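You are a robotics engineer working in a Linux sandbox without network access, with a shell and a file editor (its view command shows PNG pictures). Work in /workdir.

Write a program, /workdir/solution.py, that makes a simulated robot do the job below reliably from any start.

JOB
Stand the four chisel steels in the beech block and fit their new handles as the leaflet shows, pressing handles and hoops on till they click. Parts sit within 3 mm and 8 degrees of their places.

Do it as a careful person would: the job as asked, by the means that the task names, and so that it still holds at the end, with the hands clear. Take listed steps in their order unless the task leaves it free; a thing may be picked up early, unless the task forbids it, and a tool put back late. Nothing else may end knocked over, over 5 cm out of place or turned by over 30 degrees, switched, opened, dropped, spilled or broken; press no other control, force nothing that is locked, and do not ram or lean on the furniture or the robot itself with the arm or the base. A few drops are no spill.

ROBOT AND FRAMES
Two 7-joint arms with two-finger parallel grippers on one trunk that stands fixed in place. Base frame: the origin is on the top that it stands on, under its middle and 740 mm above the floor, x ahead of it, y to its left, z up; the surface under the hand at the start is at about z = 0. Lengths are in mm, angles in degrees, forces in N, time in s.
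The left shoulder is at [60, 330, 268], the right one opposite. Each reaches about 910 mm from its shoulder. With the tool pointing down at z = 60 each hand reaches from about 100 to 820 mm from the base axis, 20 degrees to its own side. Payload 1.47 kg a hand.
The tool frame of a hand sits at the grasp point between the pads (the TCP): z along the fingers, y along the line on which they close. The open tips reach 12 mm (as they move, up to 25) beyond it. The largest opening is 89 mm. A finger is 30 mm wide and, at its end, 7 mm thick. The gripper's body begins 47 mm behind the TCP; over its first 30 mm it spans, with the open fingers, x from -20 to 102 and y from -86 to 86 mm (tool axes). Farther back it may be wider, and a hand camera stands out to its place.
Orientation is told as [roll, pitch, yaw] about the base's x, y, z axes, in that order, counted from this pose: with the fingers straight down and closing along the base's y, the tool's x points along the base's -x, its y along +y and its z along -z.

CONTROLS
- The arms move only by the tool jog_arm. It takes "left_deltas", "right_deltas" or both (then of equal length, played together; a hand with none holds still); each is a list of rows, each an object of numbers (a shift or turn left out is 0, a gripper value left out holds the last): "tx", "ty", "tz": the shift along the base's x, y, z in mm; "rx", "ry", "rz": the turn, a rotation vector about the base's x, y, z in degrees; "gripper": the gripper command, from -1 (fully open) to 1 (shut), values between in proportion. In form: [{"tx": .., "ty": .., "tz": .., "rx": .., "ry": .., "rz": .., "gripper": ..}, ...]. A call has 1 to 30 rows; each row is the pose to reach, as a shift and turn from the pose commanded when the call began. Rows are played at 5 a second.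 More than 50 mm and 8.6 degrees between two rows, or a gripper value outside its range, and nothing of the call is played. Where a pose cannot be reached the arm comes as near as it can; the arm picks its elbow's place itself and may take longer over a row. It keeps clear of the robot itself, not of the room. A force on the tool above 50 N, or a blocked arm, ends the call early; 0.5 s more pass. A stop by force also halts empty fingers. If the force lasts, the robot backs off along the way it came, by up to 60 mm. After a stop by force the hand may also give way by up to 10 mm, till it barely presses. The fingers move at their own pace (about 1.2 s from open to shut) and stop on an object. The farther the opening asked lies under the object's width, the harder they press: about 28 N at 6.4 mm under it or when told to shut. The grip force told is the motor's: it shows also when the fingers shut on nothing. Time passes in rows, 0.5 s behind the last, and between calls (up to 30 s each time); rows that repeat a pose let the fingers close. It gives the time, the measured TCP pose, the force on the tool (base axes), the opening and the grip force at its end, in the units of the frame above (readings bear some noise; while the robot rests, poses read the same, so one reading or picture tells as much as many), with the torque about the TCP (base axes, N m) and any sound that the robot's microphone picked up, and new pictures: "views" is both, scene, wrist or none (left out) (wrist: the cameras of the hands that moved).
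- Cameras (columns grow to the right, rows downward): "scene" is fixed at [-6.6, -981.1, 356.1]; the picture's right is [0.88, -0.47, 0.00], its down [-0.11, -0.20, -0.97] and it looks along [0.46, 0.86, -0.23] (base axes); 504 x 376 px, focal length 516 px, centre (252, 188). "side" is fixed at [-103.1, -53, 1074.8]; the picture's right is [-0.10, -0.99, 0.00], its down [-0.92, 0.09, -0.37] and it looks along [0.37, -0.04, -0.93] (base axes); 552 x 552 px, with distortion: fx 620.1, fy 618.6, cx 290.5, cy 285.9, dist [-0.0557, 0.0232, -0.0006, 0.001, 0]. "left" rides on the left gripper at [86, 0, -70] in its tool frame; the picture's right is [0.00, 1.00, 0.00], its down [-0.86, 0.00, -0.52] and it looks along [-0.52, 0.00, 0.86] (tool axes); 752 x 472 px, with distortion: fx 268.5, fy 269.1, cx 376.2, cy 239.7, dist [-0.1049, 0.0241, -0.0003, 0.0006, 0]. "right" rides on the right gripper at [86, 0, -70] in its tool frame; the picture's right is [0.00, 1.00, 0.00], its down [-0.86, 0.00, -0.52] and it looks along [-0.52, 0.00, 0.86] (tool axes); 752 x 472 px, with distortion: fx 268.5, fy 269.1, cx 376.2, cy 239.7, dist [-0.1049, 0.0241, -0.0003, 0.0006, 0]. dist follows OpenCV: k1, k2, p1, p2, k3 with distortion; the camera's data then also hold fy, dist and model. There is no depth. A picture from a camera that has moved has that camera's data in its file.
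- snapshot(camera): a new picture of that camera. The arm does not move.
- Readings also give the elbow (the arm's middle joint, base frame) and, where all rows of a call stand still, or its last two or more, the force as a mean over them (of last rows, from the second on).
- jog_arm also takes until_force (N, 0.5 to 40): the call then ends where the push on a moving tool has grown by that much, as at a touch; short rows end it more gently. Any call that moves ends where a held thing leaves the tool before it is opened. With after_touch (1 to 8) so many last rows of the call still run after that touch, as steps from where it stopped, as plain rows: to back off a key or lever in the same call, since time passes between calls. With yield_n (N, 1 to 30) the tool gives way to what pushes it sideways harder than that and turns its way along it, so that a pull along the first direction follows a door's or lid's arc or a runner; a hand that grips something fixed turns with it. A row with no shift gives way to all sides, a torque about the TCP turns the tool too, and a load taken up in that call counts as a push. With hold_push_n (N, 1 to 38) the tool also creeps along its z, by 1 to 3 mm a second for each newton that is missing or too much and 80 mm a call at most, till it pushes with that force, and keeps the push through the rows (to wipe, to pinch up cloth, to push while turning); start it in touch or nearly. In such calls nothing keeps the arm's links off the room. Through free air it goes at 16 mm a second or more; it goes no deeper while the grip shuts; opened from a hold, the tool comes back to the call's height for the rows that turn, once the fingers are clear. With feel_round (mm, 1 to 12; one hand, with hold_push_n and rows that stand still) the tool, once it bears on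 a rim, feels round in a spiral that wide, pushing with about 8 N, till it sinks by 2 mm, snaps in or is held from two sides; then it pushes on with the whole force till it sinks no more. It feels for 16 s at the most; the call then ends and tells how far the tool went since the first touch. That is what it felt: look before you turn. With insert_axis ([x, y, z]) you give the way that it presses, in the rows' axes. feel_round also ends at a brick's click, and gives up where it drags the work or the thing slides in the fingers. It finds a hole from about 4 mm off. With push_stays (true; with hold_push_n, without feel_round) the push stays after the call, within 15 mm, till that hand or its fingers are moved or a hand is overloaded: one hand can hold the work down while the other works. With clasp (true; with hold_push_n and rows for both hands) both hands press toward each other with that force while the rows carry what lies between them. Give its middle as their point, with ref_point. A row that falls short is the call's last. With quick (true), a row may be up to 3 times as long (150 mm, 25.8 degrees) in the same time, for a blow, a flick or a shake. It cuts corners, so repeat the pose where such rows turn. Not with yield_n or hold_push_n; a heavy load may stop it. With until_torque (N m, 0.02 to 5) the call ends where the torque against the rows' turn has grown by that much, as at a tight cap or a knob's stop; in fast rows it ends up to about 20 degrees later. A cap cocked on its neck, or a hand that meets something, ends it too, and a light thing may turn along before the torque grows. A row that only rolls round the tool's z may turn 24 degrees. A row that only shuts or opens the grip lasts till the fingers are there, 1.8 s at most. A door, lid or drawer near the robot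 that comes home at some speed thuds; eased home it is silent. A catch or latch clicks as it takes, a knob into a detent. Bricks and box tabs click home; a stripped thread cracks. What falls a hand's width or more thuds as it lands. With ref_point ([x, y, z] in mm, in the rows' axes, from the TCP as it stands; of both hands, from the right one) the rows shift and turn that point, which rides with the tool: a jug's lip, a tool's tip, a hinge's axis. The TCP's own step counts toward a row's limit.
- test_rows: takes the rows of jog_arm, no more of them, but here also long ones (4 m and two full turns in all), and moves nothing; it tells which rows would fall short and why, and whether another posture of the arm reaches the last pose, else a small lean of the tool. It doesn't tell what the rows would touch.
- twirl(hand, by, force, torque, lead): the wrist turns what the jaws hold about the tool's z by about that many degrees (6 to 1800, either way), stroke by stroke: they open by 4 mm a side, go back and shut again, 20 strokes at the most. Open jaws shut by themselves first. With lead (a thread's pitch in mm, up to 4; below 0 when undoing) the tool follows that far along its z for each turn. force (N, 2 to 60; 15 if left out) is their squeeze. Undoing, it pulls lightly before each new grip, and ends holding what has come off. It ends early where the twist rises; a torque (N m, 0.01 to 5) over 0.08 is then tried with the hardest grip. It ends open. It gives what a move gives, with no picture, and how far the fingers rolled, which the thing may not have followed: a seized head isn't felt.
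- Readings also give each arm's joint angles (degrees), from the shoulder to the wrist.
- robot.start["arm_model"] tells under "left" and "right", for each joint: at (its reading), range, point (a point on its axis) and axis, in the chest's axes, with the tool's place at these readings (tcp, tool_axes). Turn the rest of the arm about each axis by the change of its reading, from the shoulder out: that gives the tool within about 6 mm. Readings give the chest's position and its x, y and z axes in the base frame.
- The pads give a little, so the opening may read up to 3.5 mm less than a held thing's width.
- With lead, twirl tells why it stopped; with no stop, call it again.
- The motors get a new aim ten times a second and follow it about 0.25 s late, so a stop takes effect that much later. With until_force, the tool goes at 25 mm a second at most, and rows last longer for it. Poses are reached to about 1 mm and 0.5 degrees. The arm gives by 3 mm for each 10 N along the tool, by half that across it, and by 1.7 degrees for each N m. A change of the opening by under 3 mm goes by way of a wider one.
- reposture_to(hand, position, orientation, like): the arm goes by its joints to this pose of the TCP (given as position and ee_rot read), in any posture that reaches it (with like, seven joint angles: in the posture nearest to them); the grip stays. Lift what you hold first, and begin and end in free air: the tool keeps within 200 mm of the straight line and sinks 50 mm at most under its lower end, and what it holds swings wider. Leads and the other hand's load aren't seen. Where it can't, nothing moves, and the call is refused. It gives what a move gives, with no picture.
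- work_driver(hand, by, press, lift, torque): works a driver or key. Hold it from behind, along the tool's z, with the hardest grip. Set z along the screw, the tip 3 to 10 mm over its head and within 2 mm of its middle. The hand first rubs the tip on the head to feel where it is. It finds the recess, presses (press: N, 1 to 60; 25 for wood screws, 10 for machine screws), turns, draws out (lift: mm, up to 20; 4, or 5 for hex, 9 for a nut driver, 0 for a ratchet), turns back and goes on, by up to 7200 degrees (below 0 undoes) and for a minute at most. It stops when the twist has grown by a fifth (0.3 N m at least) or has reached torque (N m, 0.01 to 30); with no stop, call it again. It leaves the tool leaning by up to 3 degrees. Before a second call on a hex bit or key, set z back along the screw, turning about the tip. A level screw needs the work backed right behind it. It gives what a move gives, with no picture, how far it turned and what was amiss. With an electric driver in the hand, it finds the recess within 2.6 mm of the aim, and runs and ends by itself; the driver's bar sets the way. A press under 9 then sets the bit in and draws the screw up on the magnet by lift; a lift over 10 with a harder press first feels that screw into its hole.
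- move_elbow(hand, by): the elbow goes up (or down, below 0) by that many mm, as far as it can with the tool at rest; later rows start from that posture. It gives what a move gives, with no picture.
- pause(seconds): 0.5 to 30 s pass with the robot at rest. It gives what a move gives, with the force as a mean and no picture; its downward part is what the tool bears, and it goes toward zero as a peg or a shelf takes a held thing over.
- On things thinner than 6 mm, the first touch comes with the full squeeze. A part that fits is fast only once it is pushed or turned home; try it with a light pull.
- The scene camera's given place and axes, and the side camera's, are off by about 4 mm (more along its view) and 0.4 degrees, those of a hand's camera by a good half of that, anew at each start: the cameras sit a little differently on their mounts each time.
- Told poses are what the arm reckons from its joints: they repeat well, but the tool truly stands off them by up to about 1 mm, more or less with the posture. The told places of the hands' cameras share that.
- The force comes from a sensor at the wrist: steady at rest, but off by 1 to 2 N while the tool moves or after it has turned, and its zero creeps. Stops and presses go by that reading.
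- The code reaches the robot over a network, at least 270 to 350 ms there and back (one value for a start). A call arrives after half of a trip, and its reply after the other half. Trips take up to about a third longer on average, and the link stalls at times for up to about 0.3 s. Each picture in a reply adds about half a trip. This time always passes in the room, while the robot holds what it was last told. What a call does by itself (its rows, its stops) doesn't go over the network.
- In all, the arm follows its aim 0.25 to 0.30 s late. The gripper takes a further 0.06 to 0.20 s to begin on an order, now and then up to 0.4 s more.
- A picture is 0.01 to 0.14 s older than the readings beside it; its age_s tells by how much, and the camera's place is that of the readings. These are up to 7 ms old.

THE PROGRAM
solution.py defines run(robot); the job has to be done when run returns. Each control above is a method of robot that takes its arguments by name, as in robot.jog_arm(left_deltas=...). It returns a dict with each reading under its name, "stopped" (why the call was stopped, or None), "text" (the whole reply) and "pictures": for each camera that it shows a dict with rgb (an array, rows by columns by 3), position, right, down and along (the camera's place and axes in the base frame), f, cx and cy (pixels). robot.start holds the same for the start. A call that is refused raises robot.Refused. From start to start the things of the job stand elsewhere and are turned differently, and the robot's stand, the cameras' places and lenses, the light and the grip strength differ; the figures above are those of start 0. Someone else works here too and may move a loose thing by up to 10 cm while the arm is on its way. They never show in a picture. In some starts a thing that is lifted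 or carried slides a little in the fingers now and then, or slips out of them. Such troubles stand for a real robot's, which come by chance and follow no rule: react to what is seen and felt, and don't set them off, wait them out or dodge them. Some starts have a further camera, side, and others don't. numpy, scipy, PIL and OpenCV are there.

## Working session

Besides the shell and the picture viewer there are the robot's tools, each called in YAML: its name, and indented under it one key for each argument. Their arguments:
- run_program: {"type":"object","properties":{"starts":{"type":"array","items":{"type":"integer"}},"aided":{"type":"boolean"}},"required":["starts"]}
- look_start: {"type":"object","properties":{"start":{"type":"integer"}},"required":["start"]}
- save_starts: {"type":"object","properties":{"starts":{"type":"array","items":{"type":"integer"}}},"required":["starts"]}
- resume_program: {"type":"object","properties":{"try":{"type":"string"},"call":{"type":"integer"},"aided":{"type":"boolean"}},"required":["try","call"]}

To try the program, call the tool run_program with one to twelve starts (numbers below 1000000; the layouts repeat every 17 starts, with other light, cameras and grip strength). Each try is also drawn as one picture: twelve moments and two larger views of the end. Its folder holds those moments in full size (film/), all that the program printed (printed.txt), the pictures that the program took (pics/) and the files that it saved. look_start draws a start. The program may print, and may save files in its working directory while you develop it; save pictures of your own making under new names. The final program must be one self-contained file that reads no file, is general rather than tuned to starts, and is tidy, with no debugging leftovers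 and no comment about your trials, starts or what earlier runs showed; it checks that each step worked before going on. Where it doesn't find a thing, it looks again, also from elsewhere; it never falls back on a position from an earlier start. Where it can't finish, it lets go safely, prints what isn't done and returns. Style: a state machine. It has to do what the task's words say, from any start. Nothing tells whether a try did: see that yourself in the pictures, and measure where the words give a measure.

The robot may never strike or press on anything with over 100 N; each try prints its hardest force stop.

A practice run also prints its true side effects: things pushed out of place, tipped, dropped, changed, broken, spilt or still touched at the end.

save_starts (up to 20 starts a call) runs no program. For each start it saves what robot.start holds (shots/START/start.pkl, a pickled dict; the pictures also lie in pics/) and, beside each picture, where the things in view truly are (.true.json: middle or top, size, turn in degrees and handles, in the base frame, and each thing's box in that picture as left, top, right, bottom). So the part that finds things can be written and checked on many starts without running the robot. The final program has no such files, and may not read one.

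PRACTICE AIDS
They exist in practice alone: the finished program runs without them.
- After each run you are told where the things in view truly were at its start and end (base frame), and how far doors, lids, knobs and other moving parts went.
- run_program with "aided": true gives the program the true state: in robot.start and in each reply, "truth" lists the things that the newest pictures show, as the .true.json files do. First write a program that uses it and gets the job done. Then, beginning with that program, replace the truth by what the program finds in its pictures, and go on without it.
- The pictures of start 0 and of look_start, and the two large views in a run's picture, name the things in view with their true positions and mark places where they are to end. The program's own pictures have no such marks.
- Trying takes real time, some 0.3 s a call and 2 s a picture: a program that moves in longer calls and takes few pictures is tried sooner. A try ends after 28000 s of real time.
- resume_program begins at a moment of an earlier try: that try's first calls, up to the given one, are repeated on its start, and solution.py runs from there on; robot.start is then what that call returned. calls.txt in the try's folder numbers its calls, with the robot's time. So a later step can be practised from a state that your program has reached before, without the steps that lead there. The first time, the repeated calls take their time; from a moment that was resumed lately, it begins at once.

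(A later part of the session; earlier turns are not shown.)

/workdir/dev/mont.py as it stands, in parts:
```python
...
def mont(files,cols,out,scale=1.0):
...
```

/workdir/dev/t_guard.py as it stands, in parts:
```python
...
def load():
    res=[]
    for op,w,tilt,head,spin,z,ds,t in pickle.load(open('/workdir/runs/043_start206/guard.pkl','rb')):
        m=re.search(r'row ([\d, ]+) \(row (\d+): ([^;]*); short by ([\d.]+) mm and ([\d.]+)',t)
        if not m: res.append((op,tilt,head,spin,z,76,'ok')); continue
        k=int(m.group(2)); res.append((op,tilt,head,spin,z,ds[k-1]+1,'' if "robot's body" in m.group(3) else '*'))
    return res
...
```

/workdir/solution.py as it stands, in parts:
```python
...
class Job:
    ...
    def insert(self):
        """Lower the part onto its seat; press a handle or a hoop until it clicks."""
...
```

run_program:
  starts: [274,275,277,280,281,284,285,286,287,290]

```text
start 274: the program ran to its end; ended at 1038 s after 470 calls; force stops 0; side effects: none; picture: runs/049_start274/film.png
truly, at the start (base frame, mm): narrow chisel steel middle [469.0, 235.0, 88.0], turned -90.0 degrees; brass ferrule middle [423.0, 69.0, 20.0], turned -119.0 degrees; medium chisel steel middle [389.0, 315.0, 88.0], turned -90.0 degrees; brass ferrule middle [462.0, 177.0, 20.0], turned 162.0 degrees; wide chisel steel middle [469.0, 315.0, 88.0], turned -90.0 degrees; brass ferrule middle [562.0, 328.0, 8.0], turned -28.0 degrees; broadest chisel steel middle [506.0, 377.0, 17.0], turned -94.0 degrees; brass ferrule middle [231.0, 63.0, 20.0], turned 144.0 degrees; ash handle middle [458.0, -448.0, 15.0], turned 175.0 degrees; steel hoop middle [414.0, -127.0, 18.0], turned -16.0 degrees; boxwood handle middle [453.0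, -257.0, 69.0], turned -126.0 degrees; steel hoop middle [247.0, -43.0, 18.0], turned 125.0 degrees; stained handle middle [565.0, -251.0, 57.0], turned 45.0 degrees; steel hoop middle [523.0, -326.0, 14.0], turned -21.0 degrees; walnut handle middle [375.0, -249.0, 69.0], turned -117.0 degrees; steel hoop middle [208.0, -340.0, 14.0], turned 30.0 degrees
truly, at the end (base frame, mm): narrow chisel steel middle [334.0, 117.0, 100.0], turned -90.0 degrees; brass ferrule middle [334.0, 117.0, 148.0], turned -122.0 degrees; medium chisel steel middle [334.0, 40.0, 100.0], turned -90.0 degrees; brass ferrule middle [334.0, 40.0, 148.0], turned 132.0 degrees; wide chisel steel middle [334.0, -39.0, 100.0], turned -90.0 degrees; brass ferrule middle [335.0, -39.0, 148.0], turned -89.0 degrees; broadest chisel steel middle [335.0, -117.0, 100.0], turned -90.0 degrees; brass ferrule middle [335.0, -117.0, 148.0], turned 145.0 degrees; ash handle middle [334.0, 117.0, 200.0], turned 177.0 degrees; steel hoop middle [334.0, 40.0, 249.0], turned 23.0 degrees; boxwood handle middle [334.0, 40.0, 200.0], turned -98.0 degrees; steel hoop middle [334.0, 117.0, 249.0], turned 121.0 degrees; stained handle middle [334.0, -39.0, 200.0], turned 14.0 degrees; steel hoop middle [334.0, -39.0, 249.0], turned 73.0 degrees; walnut handle middle [335.0, -117.0, 200.0], turned -94.0 degrees; steel hoop middle [335.0, -117.0, 249.0], turned 14.0 degrees
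a hoop is not where it was
carry: the right arm was stopped: stopped in row 13 (right hand): the held thing left the tool; the commanded pose is now the measured one
a hoop is not where it was
All four chisels are fitted.

start 275: the program ran to its end; ended at 1118 s after 493 calls; force stops 0; side effects: none; picture: runs/049_start275/film.png
truly, at the start (base frame, mm): narrow chisel steel middle [469.0, 235.0, 88.0], turned -90.0 degrees; brass ferrule middle [526.0, 243.0, 14.0], turned -76.0 degrees; medium chisel steel middle [389.0, 315.0, 88.0], turned -90.0 degrees; brass ferrule middle [217.0, 329.0, 20.0], turned 4.0 degrees; wide chisel steel middle [469.0, 315.0, 88.0], turned -90.0 degrees; brass ferrule middle [427.0, 365.0, 20.0], turned 178.0 degrees; broadest chisel steel middle [249.0, 96.0, 20.0], turned -148.0 degrees; brass ferrule middle [491.0, 109.0, 20.0], turned 115.0 degrees; ash handle middle [443.0, -261.0, 69.0], turned -43.0 degrees; steel hoop middle [251.0, -444.0, 6.0], turned 114.0 degrees; boxwood handle middle [218.0, -109.0, 69.0], turned -164.0 degrees; steel hoop middle [398.0, -429.0, 6.0], turned 4.0 degrees; stained handle middle [293.0, -238.0, 69.0], turned -29.0 degrees; steel hoop middle [461.0, -85.0, 18.0], turned 143.0 degrees; walnut handle middle [472.0, -371.0, 69.0], turned -118.0 degrees; steel hoop middle [463.0, -142.0, 18.0], turned 94.0 degrees
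truly, at the end (base frame, mm): narrow chisel steel middle [334.0, 117.0, 100.0], turned -90.0 degrees; brass ferrule middle [336.0, -117.0, 148.0], turned 151.0 degrees; medium chisel steel middle [334.0, 39.0, 100.0], turned -90.0 degrees; brass ferrule middle [334.0, -39.0, 148.0], turned -57.0 degrees; wide chisel steel middle [334.0, -39.0, 100.0], turned -90.0 degrees; brass ferrule middle [335.0, 117.0, 148.0], turned 133.0 degrees; broadest chisel steel middle [336.0, -117.0, 100.0], turned -90.0 degrees; brass ferrule middle [334.0, 39.0, 148.0], turned 98.0 degrees; ash handle middle [334.0, 117.0, 200.0], turned 2.0 degrees; steel hoop middle [334.0, -39.0, 249.0], turned -170.0 degrees; boxwood handle middle [334.0, 39.0, 200.0], turned -180.0 degrees; steel hoop middle [336.0, -117.0, 249.0], turned -112.0 degrees; stained handle middle [334.0, -39.0, 200.0], turned -13.0 degrees; steel hoop middle [334.0, 39.0, 249.0], turned 158.0 degrees; walnut handle middle [336.0, -117.0, 200.0], turned -72.0 degrees; steel hoop middle [334.0, 117.0, 249.0], turned 124.0 degrees
a hoop is not where it was
All four chisels are fitted.

start 277: the program ran to its end; ended at 1207 s after 536 calls; force stops 0; side effects: none; picture: runs/049_start277/film.png
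truly, at the start (base frame, mm): narrow chisel steel middle [469.0, 135.0, 88.0], turned -90.0 degrees; brass ferrule middle [393.0, 281.0, 20.0], turned 178.0 degrees; medium chisel steel middle [389.0, 215.0, 88.0], turned -90.0 degrees; brass ferrule middle [271.0, 305.0, 12.0], turned -1.0 degrees; wide chisel steel middle [469.0, 215.0, 88.0], turned -90.0 degrees; brass ferrule middle [288.0, 92.0, 20.0], turned 154.0 degrees; broadest chisel steel middle [234.0, -37.0, 16.0], turned -51.0 degrees; brass ferrule middle [171.0, 44.0, 8.0], turned 8.0 degrees; ash handle middle [157.0, -128.0, 15.0], turned 79.0 degrees; steel hoop middle [249.0, -366.0, 18.0], turned 14.0 degrees; boxwood handle middle [424.0, -391.0, 69.0], turned -143.0 degrees; steel hoop middle [152.0, -225.0, 6.0], turned 19.0 degrees; stained handle middle [430.0, -182.0, 69.0], turned 146.0 degrees; steel hoop middle [470.0, -485.0, 18.0], turned -37.0 degrees; walnut handle middle [225.0, -481.0, 69.0], turned -178.0 degrees; steel hoop middle [181.0, -311.0, 6.0], turned 58.0 degrees
truly, at the end (base frame, mm): narrow chisel steel middle [334.0, 17.0, 100.0], turned -90.0 degrees; brass ferrule middle [336.0, -139.0, 148.0], turned 133.0 degrees; medium chisel steel middle [334.0, -61.0, 100.0], turned -90.0 degrees; brass ferrule middle [335.0, -216.0, 148.0], turned -130.0 degrees; wide chisel steel middle [336.0, -139.0, 100.0], turned -90.0 degrees; brass ferrule middle [335.0, 17.0, 148.0], turned 150.0 degrees; broadest chisel steel middle [334.0, -217.0, 100.0], turned -90.0 degrees; brass ferrule middle [335.0, -61.0, 148.0], turned 21.0 degrees; ash handle middle [334.0, 17.0, 200.0], turned 44.0 degrees; steel hoop middle [334.0, -61.0, 249.0], turned 72.0 degrees; boxwood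 handle middle [334.0, -61.0, 200.0], turned -99.0 degrees; steel hoop middle [336.0, -139.0, 249.0], turned 4.0 degrees; stained handle middle [336.0, -139.0, 200.0], turned 160.0 degrees; steel hoop middle [334.0, -217.0, 249.0], turned 7.0 degrees; walnut handle middle [334.0, -217.0, 200.0], turned -148.0 degrees; steel hoop middle [334.0, 17.0, 249.0], turned 101.0 degrees
a ferrule is not where it was
All four chisels are fitted.

start 280: the program ran to its end; ended at 964 s after 430 calls; force stops 0; side effects: none; picture: runs/049_start280/film.png
truly, at the start (base frame, mm): narrow chisel steel middle [419.0, 285.0, 88.0], turned -90.0 degrees; brass ferrule middle [201.0, 386.0, 20.0], turned -105.0 degrees; medium chisel steel middle [339.0, 365.0, 88.0], turned -90.0 degrees; brass ferrule middle [517.0, 371.0, 8.0], turned -27.0 degrees; wide chisel steel middle [419.0, 365.0, 88.0], turned -90.0 degrees; brass ferrule middle [340.0, 417.0, 20.0], turned 70.0 degrees; broadest chisel steel middle [405.0, 484.0, 12.0], turned 11.0 degrees; brass ferrule middle [420.0, 216.0, 20.0], turned 94.0 degrees; ash handle middle [139.0, 66.0, 57.0], turned 143.0 degrees; steel hoop middle [200.0, 8.0, 18.0], turned 154.0 degrees; boxwood handle middle [413.0, -89.0, 69.0], turned 180.0 degrees; steel hoop middle [84.0, -210.0, 6.0], turned 93.0 degrees; stained handle middle [370.0, -198.0, 69.0], turned -174.0 degrees; steel hoop middle [334.0, -144.0, 18.0], turned -40.0 degrees; walnut handle middle [452.0, -331.0, 69.0], turned -146.0 degrees; steel hoop middle [216.0, -348.0, 14.0], turned 32.0 degrees
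truly, at the end (base frame, mm): narrow chisel steel middle [284.0, 167.0, 100.0], turned -90.0 degrees; brass ferrule middle [284.0, 89.0, 148.0], turned 180.0 degrees; medium chisel steel middle [284.0, 89.0, 100.0], turned -90.0 degrees; brass ferrule middle [286.0, -68.0, 148.0], turned -86.0 degrees; wide chisel steel middle [284.0, 11.0, 100.0], turned -90.0 degrees; brass ferrule middle [284.0, 167.0, 148.0], turned 10.0 degrees; broadest chisel steel middle [286.0, -67.0, 100.0], turned -91.0 degrees; brass ferrule middle [284.0, 11.0, 148.0], turned 49.0 degrees; ash handle middle [284.0, 167.0, 200.0], turned 173.0 degrees; steel hoop middle [283.0, 89.0, 249.0], turned 169.0 degrees; boxwood handle middle [284.0, 89.0, 200.0], turned -164.0 degrees; steel hoop middle [284.0, 11.0, 249.0], turned 78.0 degrees; stained handle middle [284.0, 11.0, 200.0], turned -144.0 degrees; steel hoop middle [283.0, 167.0, 249.0], turned -10.0 degrees; walnut handle middle [286.0, -67.0, 200.0], turned -100.0 degrees; steel hoop middle [286.0, -67.0, 249.0], turned 99.0 degrees
All four chisels are fitted.

start 281: the program ran to its end; ended at 1039 s after 431 calls; force stops 0; side effects: none; picture: runs/049_start281/film.png
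truly, at the start (base frame, mm): narrow chisel steel middle [469.0, 385.0, 88.0], turned -90.0 degrees; brass ferrule middle [201.0, 119.0, 8.0], turned -102.0 degrees; medium chisel steel middle [389.0, 465.0, 88.0], turned -90.0 degrees; brass ferrule middle [397.0, 536.0, 20.0], turned -118.0 degrees; wide chisel steel middle [469.0, 465.0, 88.0], turned -90.0 degrees; brass ferrule middle [163.0, 367.0, 8.0], turned 171.0 degrees; broadest chisel steel middle [434.0, 217.0, 21.0], turned 133.0 degrees; brass ferrule middle [533.0, 464.0, 8.0], turned -45.0 degrees; ash handle middle [326.0, -194.0, 69.0], turned 3.0 degrees; steel hoop middle [125.0, 211.0, 6.0], turned -14.0 degrees; boxwood handle middle [432.0, 136.0, 69.0], turned 58.0 degrees; steel hoop middle [436.0, -295.0, 6.0], turned 178.0 degrees; stained handle middle [329.0, -49.0, 69.0], turned 54.0 degrees; steel hoop middle [229.0, 68.0, 18.0], turned -89.0 degrees; walnut handle middle [174.0, 64.0, 57.0], turned 57.0 degrees; steel hoop middle [412.0, -143.0, 18.0], turned 38.0 degrees
truly, at the end (base frame, mm): narrow chisel steel middle [336.0, 267.0, 100.0], turned -90.0 degrees; brass ferrule middle [333.0, 189.0, 148.0], turned -72.0 degrees; medium chisel steel middle [334.0, 189.0, 100.0], turned -90.0 degrees; brass ferrule middle [334.0, 111.0, 148.0], turned 168.0 degrees; wide chisel steel middle [334.0, 111.0, 100.0], turned -89.0 degrees; brass ferrule middle [100.0, 343.0, 8.0], turned 173.0 degrees; broadest chisel steel middle [335.0, 33.0, 100.0], turned 90.0 degrees; brass ferrule middle [339.0, 267.0, 148.0], turned -76.0 degrees; ash handle middle [326.0, -194.0, 69.0], turned 3.0 degrees; steel hoop middle [125.0, 211.0, 6.0], turned -14.0 degrees; boxwood handle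 middle [432.0, 136.0, 69.0], turned 58.0 degrees; steel hoop middle [436.0, -295.0, 6.0], turned 178.0 degrees; stained handle middle [329.0, -49.0, 69.0], turned 54.0 degrees; steel hoop middle [229.0, 68.0, 18.0], turned -89.0 degrees; walnut handle middle [174.0, 64.0, 57.0], turned 57.0 degrees; steel hoop middle [412.0, -143.0, 18.0], turned 38.0 degrees
align: the 30 mm steel doesn't sit in the fingers as it should
take: the fingers did not get hold of the ferrule
a ferrule is not where it was
Not done: handle in slot 1, hoop in slot 1, handle in slot 2, hoop in slot 2, handle in slot 3, hoop in slot 3, ferrule in slot 4, handle in slot 4, hoop in slot 4

start 284: the program ran to its end; ended at 1122 s after 493 calls; force stops 0; side effects: none; picture: runs/049_start284/film.png
truly, at the start (base frame, mm): narrow chisel steel middle [469.0, 335.0, 88.0], turned -90.0 degrees; brass ferrule middle [169.0, 424.0, 8.0], turned -46.0 degrees; medium chisel steel middle [389.0, 415.0, 88.0], turned -90.0 degrees; brass ferrule middle [179.0, 149.0, 8.0], turned 8.0 degrees; wide chisel steel middle [469.0, 415.0, 88.0], turned -90.0 degrees; brass ferrule middle [448.0, 505.0, 8.0], turned 106.0 degrees; broadest chisel steel middle [442.0, 238.0, 19.0], turned 36.0 degrees; brass ferrule middle [512.0, 319.0, 20.0], turned 20.0 degrees; ash handle middle [226.0, 79.0, 69.0], turned 1.0 degrees; steel hoop middle [256.0, -250.0, 18.0], turned -142.0 degrees; boxwood handle middle [442.0, -31.0, 69.0], turned 120.0 degrees; steel hoop middle [231.0, -81.0, 18.0], turned -101.0 degrees; stained handle middle [161.0, -179.0, 57.0], turned 12.0 degrees; steel hoop middle [141.0, 81.0, 6.0], turned -118.0 degrees; walnut handle middle [470.0, 81.0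, 69.0], turned -49.0 degrees; steel hoop middle [204.0, 29.0, 13.0], turned -95.0 degrees
truly, at the end (base frame, mm): narrow chisel steel middle [336.0, 217.0, 100.0], turned -90.0 degrees; brass ferrule middle [336.0, 216.0, 148.0], turned -140.0 degrees; medium chisel steel middle [334.0, 138.0, 100.0], turned -90.0 degrees; brass ferrule middle [334.0, -17.0, 148.0], turned -22.0 degrees; wide chisel steel middle [336.0, 61.0, 100.0], turned -90.0 degrees; brass ferrule middle [334.0, 139.0, 148.0], turned 45.0 degrees; broadest chisel steel middle [334.0, -17.0, 100.0], turned 90.0 degrees; brass ferrule middle [335.0, 61.0, 148.0], turned -26.0 degrees; ash handle middle [336.0, 217.0, 200.0], turned 28.0 degrees; steel hoop middle [336.0, 61.0, 249.0], turned -113.0 degrees; boxwood handle middle [333.0, 138.0, 200.0], turned 135.0 degrees; steel hoop middle [333.0, 138.0, 249.0], turned -101.0 degrees; stained handle middle [336.0, 61.0, 200.0], turned -77.0 degrees; steel hoop middle [336.0, 217.0, 249.0], turned 152.0 degrees; walnut handle middle [334.0, -17.0, 200.0], turned -64.0 degrees; steel hoop middle [334.0, -17.0, 249.0], turned -65.0 degrees
approach: the right arm can't get there
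align: the ferrule has left the fingers
a ferrule is not where it was
All four chisels are fitted.

start 285: the program ran to its end; ended at 1148 s after 514 calls; force stops 0; side effects: none; picture: runs/049_start285/film.png
truly, at the start (base frame, mm): narrow chisel steel middle [469.0, 335.0, 88.0], turned -90.0 degrees; brass ferrule middle [185.0, 388.0, 8.0], turned -116.0 degrees; medium chisel steel middle [389.0, 415.0, 88.0], turned -90.0 degrees; brass ferrule middle [285.0, 447.0, 20.0], turned -110.0 degrees; wide chisel steel middle [469.0, 415.0, 88.0], turned -90.0 degrees; brass ferrule middle [205.0, 118.0, 14.0], turned -52.0 degrees; broadest chisel steel middle [487.0, 29.0, 19.0], turned -27.0 degrees; brass ferrule middle [445.0, 112.0, 20.0], turned 49.0 degrees; ash handle middle [510.0, -61.0, 69.0], turned 7.0 degrees; steel hoop middle [223.0, -293.0, 14.0], turned 100.0 degrees; boxwood handle middle [187.0, -103.0, 57.0], turned -29.0 degrees; steel hoop middle [485.0, -242.0, 18.0], turned -1.0 degrees; stained handle middle [175.0, 82.0, 19.0], turned -67.0 degrees; steel hoop middle [330.0, -255.0, 18.0], turned -171.0 degrees; walnut handle middle [324.0, -311.0, 57.0], turned 14.0 degrees; steel hoop middle [237.0, -20.0, 18.0], turned -26.0 degrees
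truly, at the end (base frame, mm): narrow chisel steel middle [334.0, 217.0, 100.0], turned -90.0 degrees; brass ferrule middle [334.0, 139.0, 148.0], turned -178.0 degrees; medium chisel steel middle [334.0, 139.0, 100.0], turned -90.0 degrees; brass ferrule middle [334.0, 217.0, 148.0], turned -150.0 degrees; wide chisel steel middle [336.0, 61.0, 100.0], turned -90.0 degrees; brass ferrule middle [335.0, -17.0, 148.0], turned -13.0 degrees; broadest chisel steel middle [334.0, -17.0, 100.0], turned -90.0 degrees; brass ferrule middle [336.0, 61.0, 148.0], turned 39.0 degrees; ash handle middle [334.0, 217.0, 200.0], turned 41.0 degrees; steel hoop middle [334.0, -17.0, 249.0], turned 38.0 degrees; boxwood handle middle [334.0, 139.0, 200.0], turned 15.0 degrees; steel hoop middle [333.0, 139.0, 249.0], turned 40.0 degrees; stained handle middle [336.0, 61.0, 200.0], turned -75.0 degrees; steel hoop middle [333.0, 217.0, 249.0], turned -117.0 degrees; walnut handle middle [334.0, -17.0, 200.0], turned 59.0 degrees; steel hoop middle [336.0, 61.0, 249.0], turned -25.0 degrees
a ferrule is not where it was
All four chisels are fitted.

start 286: the program ran to its end; ended at 1017 s after 440 calls; force stops 0; side effects: none; picture: runs/049_start286/film.png
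truly, at the start (base frame, mm): narrow chisel steel middle [419.0, 85.0, 88.0], turned -90.0 degrees; brass ferrule middle [139.0, -60.0, 8.0], turned 141.0 degrees; medium chisel steel middle [339.0, 165.0, 88.0], turned -90.0 degrees; brass ferrule middle [268.0, 251.0, 13.0], turned -150.0 degrees; wide chisel steel middle [419.0, 165.0, 88.0], turned -90.0 degrees; brass ferrule middle [334.0, 214.0, 20.0], turned 8.0 degrees; broadest chisel steel middle [161.0, -141.0, 15.0], turned -142.0 degrees; brass ferrule middle [429.0, -159.0, 20.0], turned -139.0 degrees; ash handle middle [368.0, -326.0, 69.0], turned -43.0 degrees; steel hoop middle [107.0, -123.0, 6.0], turned -10.0 degrees; boxwood handle middle [371.0, -176.0, 69.0], turned 133.0 degrees; stained handle middle [371.0, -256.0, 69.0], turned 46.0 degrees; steel hoop middle [456.0, -270.0, 18.0], turned -14.0 degrees; walnut handle middle [224.0, -527.0, 69.0], turned 82.0 degrees; steel hoop middle [378.0, -119.0, 18.0], turned 12.0 degrees; beech handling block middle [285.0, -150.0, 41.0], turned -90.0 degrees
truly, at the end (base frame, mm): narrow chisel steel middle [285.0, -33.0, 100.0], turned -87.0 degrees; brass ferrule middle [286.0, -189.0, 148.0], turned 97.0 degrees; medium chisel steel middle [286.0, -111.0, 100.0], turned -90.0 degrees; brass ferrule middle [285.0, -267.0, 148.0], turned 157.0 degrees; wide chisel steel middle [286.0, -189.0, 100.0], turned -90.0 degrees; brass ferrule middle [285.0, -111.0, 148.0], turned -37.0 degrees; broadest chisel steel middle [284.0, -267.0, 100.0], turned -90.0 degrees; brass ferrule middle [284.0, -32.0, 148.0], turned -109.0 degrees; ash handle middle [284.0, -33.0, 200.0], turned 2.0 degrees; steel hoop middle [286.0, -189.0, 249.0], turned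 6.0 degrees; boxwood handle middle [286.0, -111.0, 200.0], turned 147.0 degrees; steel hoop middle [286.0, -111.0, 249.0], turned -160.0 degrees; stained handle middle [286.0, -189.0, 200.0], turned 62.0 degrees; steel hoop middle [284.0, -267.0, 249.0], turned -15.0 degrees; walnut handle middle [284.0, -267.0, 200.0], turned 82.0 degrees; steel hoop middle [284.0, -33.0, 249.0], turned 28.0 degrees
All four chisels are fitted.

start 287: the program ran to its end; ended at 995 s after 450 calls; force stops 0; side effects: none; picture: runs/049_start287/film.png
truly, at the start (base frame, mm): narrow chisel steel middle [469.0, 185.0, 88.0], turned -90.0 degrees; brass ferrule middle [175.0, 50.0, 8.0], turned 91.0 degrees; medium chisel steel middle [389.0, 265.0, 88.0], turned -90.0 degrees; brass ferrule middle [166.0, 225.0, 8.0], turned -95.0 degrees; wide chisel steel middle [469.0, 265.0, 88.0], turned -90.0 degrees; brass ferrule middle [332.0, 138.0, 20.0], turned 177.0 degrees; broadest chisel steel middle [318.0, 277.0, 21.0], turned -162.0 degrees; brass ferrule middle [201.0, 285.0, 8.0], turned -17.0 degrees; ash handle middle [220.0, -233.0, 69.0], turned -63.0 degrees; steel hoop middle [508.0, -55.0, 18.0], turned -61.0 degrees; boxwood handle middle [232.0, -434.0, 69.0], turned -16.0 degrees; steel hoop middle [139.0, -103.0, 6.0], turned 72.0 degrees; stained handle middle [500.0, 45.0, 69.0], turned 80.0 degrees; steel hoop middle [235.0, 8.0, 18.0], turned -23.0 degrees; walnut handle middle [573.0, -501.0, 15.0], turned -81.0 degrees; steel hoop middle [328.0, -454.0, 6.0], turned -167.0 degrees
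truly, at the end (base frame, mm): narrow chisel steel middle [334.0, 67.0, 100.0], turned -90.0 degrees; brass ferrule middle [335.0, -167.0, 148.0], turned 91.0 degrees; medium chisel steel middle [334.0, -11.0, 100.0], turned -90.0 degrees; brass ferrule middle [335.0, -11.0, 148.0], turned -96.0 degrees; wide chisel steel middle [336.0, -89.0, 100.0], turned -90.0 degrees; brass ferrule middle [334.0, 68.0, 148.0], turned 165.0 degrees; broadest chisel steel middle [335.0, -167.0, 100.0], turned 90.0 degrees; brass ferrule middle [336.0, -89.0, 148.0], turned -62.0 degrees; ash handle middle [334.0, 67.0, 200.0], turned -29.0 degrees; steel hoop middle [334.0, -167.0, 249.0], turned -60.0 degrees; boxwood handle middle [334.0, -11.0, 200.0], turned -16.0 degrees; steel hoop middle [334.0, -11.0, 249.0], turned 102.0 degrees; stained handle middle [336.0, -89.0, 200.0], turned 50.0 degrees; steel hoop middle [334.0, 67.0, 249.0], turned -6.0 degrees; walnut handle middle [334.0, -167.0, 200.0], turned -60.0 degrees; steel hoop middle [336.0, -89.0, 249.0], turned -107.0 degrees
the 22 mm steel stopped 42 mm short of its seat
the 30 mm steel stopped 42 mm short of its seat
All four chisels are fitted.

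start 290: the program ran to its end; ended at 1026 s after 439 calls; force stops 0; side effects: none; picture: runs/049_start290/film.png
truly, at the start (base frame, mm): narrow chisel steel middle [419.0, 385.0, 88.0], turned -90.0 degrees; brass ferrule middle [314.0, 557.0, 8.0], turned -158.0 degrees; medium chisel steel middle [339.0, 465.0, 88.0], turned -90.0 degrees; brass ferrule middle [200.0, 133.0, 20.0], turned 142.0 degrees; wide chisel steel middle [419.0, 465.0, 88.0], turned -90.0 degrees; brass ferrule middle [379.0, 509.0, 20.0], turned -171.0 degrees; broadest chisel steel middle [458.0, 86.0, 19.0], turned -175.0 degrees; brass ferrule middle [397.0, 153.0, 20.0], turned 154.0 degrees; ash handle middle [123.0, -9.0, 57.0], turned 42.0 degrees; steel hoop middle [90.0, -209.0, 6.0], turned 66.0 degrees; boxwood handle middle [515.0, -101.0, 57.0], turned 74.0 degrees; steel hoop middle [410.0, 57.0, 18.0], turned 85.0 degrees; stained handle middle [459.0, -139.0, 69.0], turned -158.0 degrees; steel hoop middle [172.0, 219.0, 18.0], turned -173.0 degrees; walnut handle middle [382.0, -140.0, 69.0], turned 137.0 degrees; steel hoop middle [364.0, 84.0, 18.0], turned -26.0 degrees
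truly, at the end (base frame, mm): narrow chisel steel middle [284.0, 267.0, 100.0], turned -90.0 degrees; brass ferrule middle [284.0, 33.0, 148.0], turned 112.0 degrees; medium chisel steel middle [286.0, 189.0, 100.0], turned -90.0 degrees; brass ferrule middle [287.0, 189.0, 148.0], turned 141.0 degrees; wide chisel steel middle [286.0, 111.0, 100.0], turned -90.0 degrees; brass ferrule middle [286.0, 112.0, 148.0], turned 113.0 degrees; broadest chisel steel middle [284.0, 33.0, 100.0], turned 90.0 degrees; brass ferrule middle [284.0, 266.0, 148.0], turned 167.0 degrees; ash handle middle [284.0, 267.0, 200.0], turned -6.0 degrees; steel hoop middle [284.0, 33.0, 249.0], turned 50.0 degrees; boxwood handle middle [286.0, 189.0, 200.0], turned 119.0 degrees; steel hoop middle [287.0, 189.0, 249.0], turned 100.0 degrees; stained handle middle [286.0, 111.0, 200.0], turned -113.0 degrees; steel hoop middle [286.0, 111.0, 249.0], turned -172.0 degrees; walnut handle middle [284.0, 33.0, 200.0], turned 167.0 degrees; steel hoop middle [284.0, 267.0, 249.0], turned 2.0 degrees
All four chisels are fitted.
```

```bash
cd /workdir && cmp solution.py runs/049_start281/solution.py && echo "solution.py is the file that ran"; grep -nE "open\(|pickle|imwrite|truth|start [0-9]" solution.py; cd runs/049_start281 && python - <<'E'
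import cv2,numpy as np,json,glob,sys
sys.path.insert(0,'/workdir/dev'); from mont import mont
fs=[]
for f in sorted(glob.glob('pics/*left.png')):
    j=json.load(open(f[:-4]+'.json')); p=np.array(j['position']); n=int(f[5:].split('_')[0])
    if n>100 and np.hypot(p[0]-140,p[1]-360)<190 and p[2]<290: fs.append((f,p))
print([(f[5:8],p.round().tolist()) for f,p in fs])
ims=[]
for f,p in fs[:12]:
    i=cv2.imread(f); cv2.putText(i,f[5:-4]+str(np.round(p)),(5,30),0,0.9,(0,255,255),2); ims.append(i)
mont(ims,3,'/tmp/m281.png',0.75)
E
```

```text
solution.py is the file that ran
[('148', [314.0, 367.0, 223.0]), ('151', [272.0, 429.0, 77.0]), ('155', [259.0, 421.0, 76.0])]
```

View /tmp/m281.png

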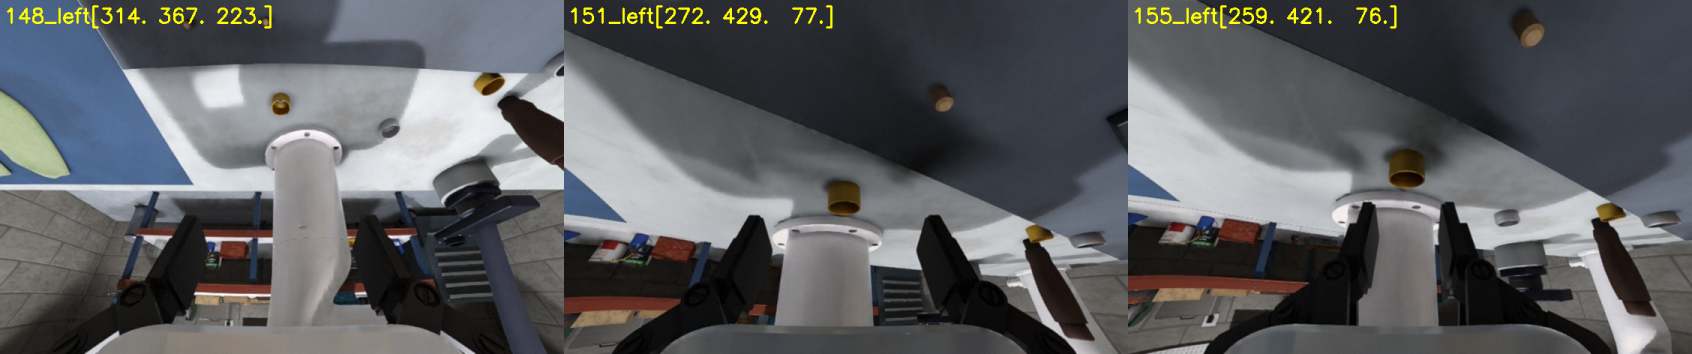

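View /workdir/runs/049_start281/film.png

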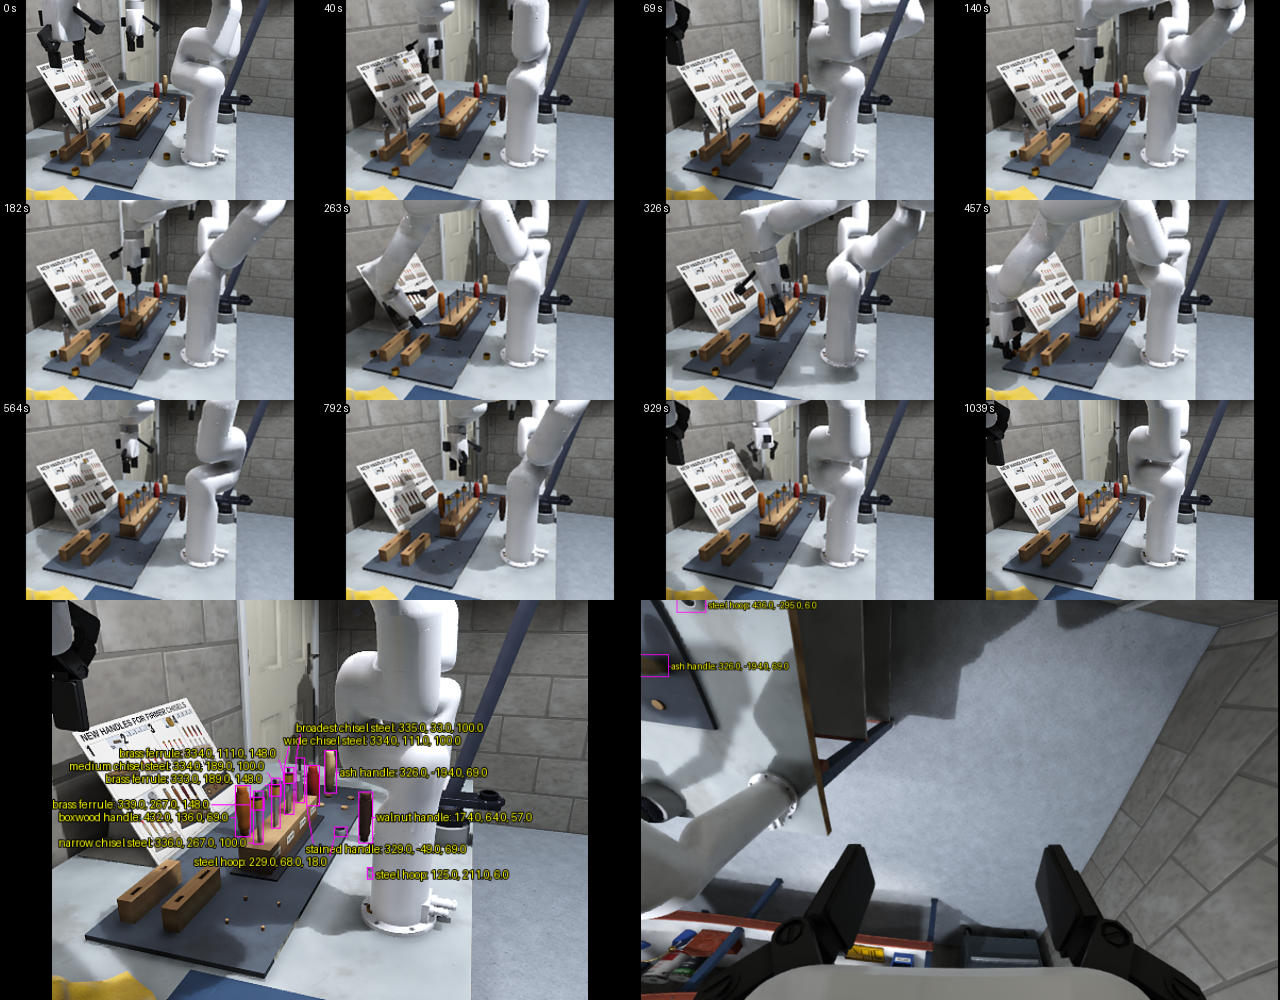

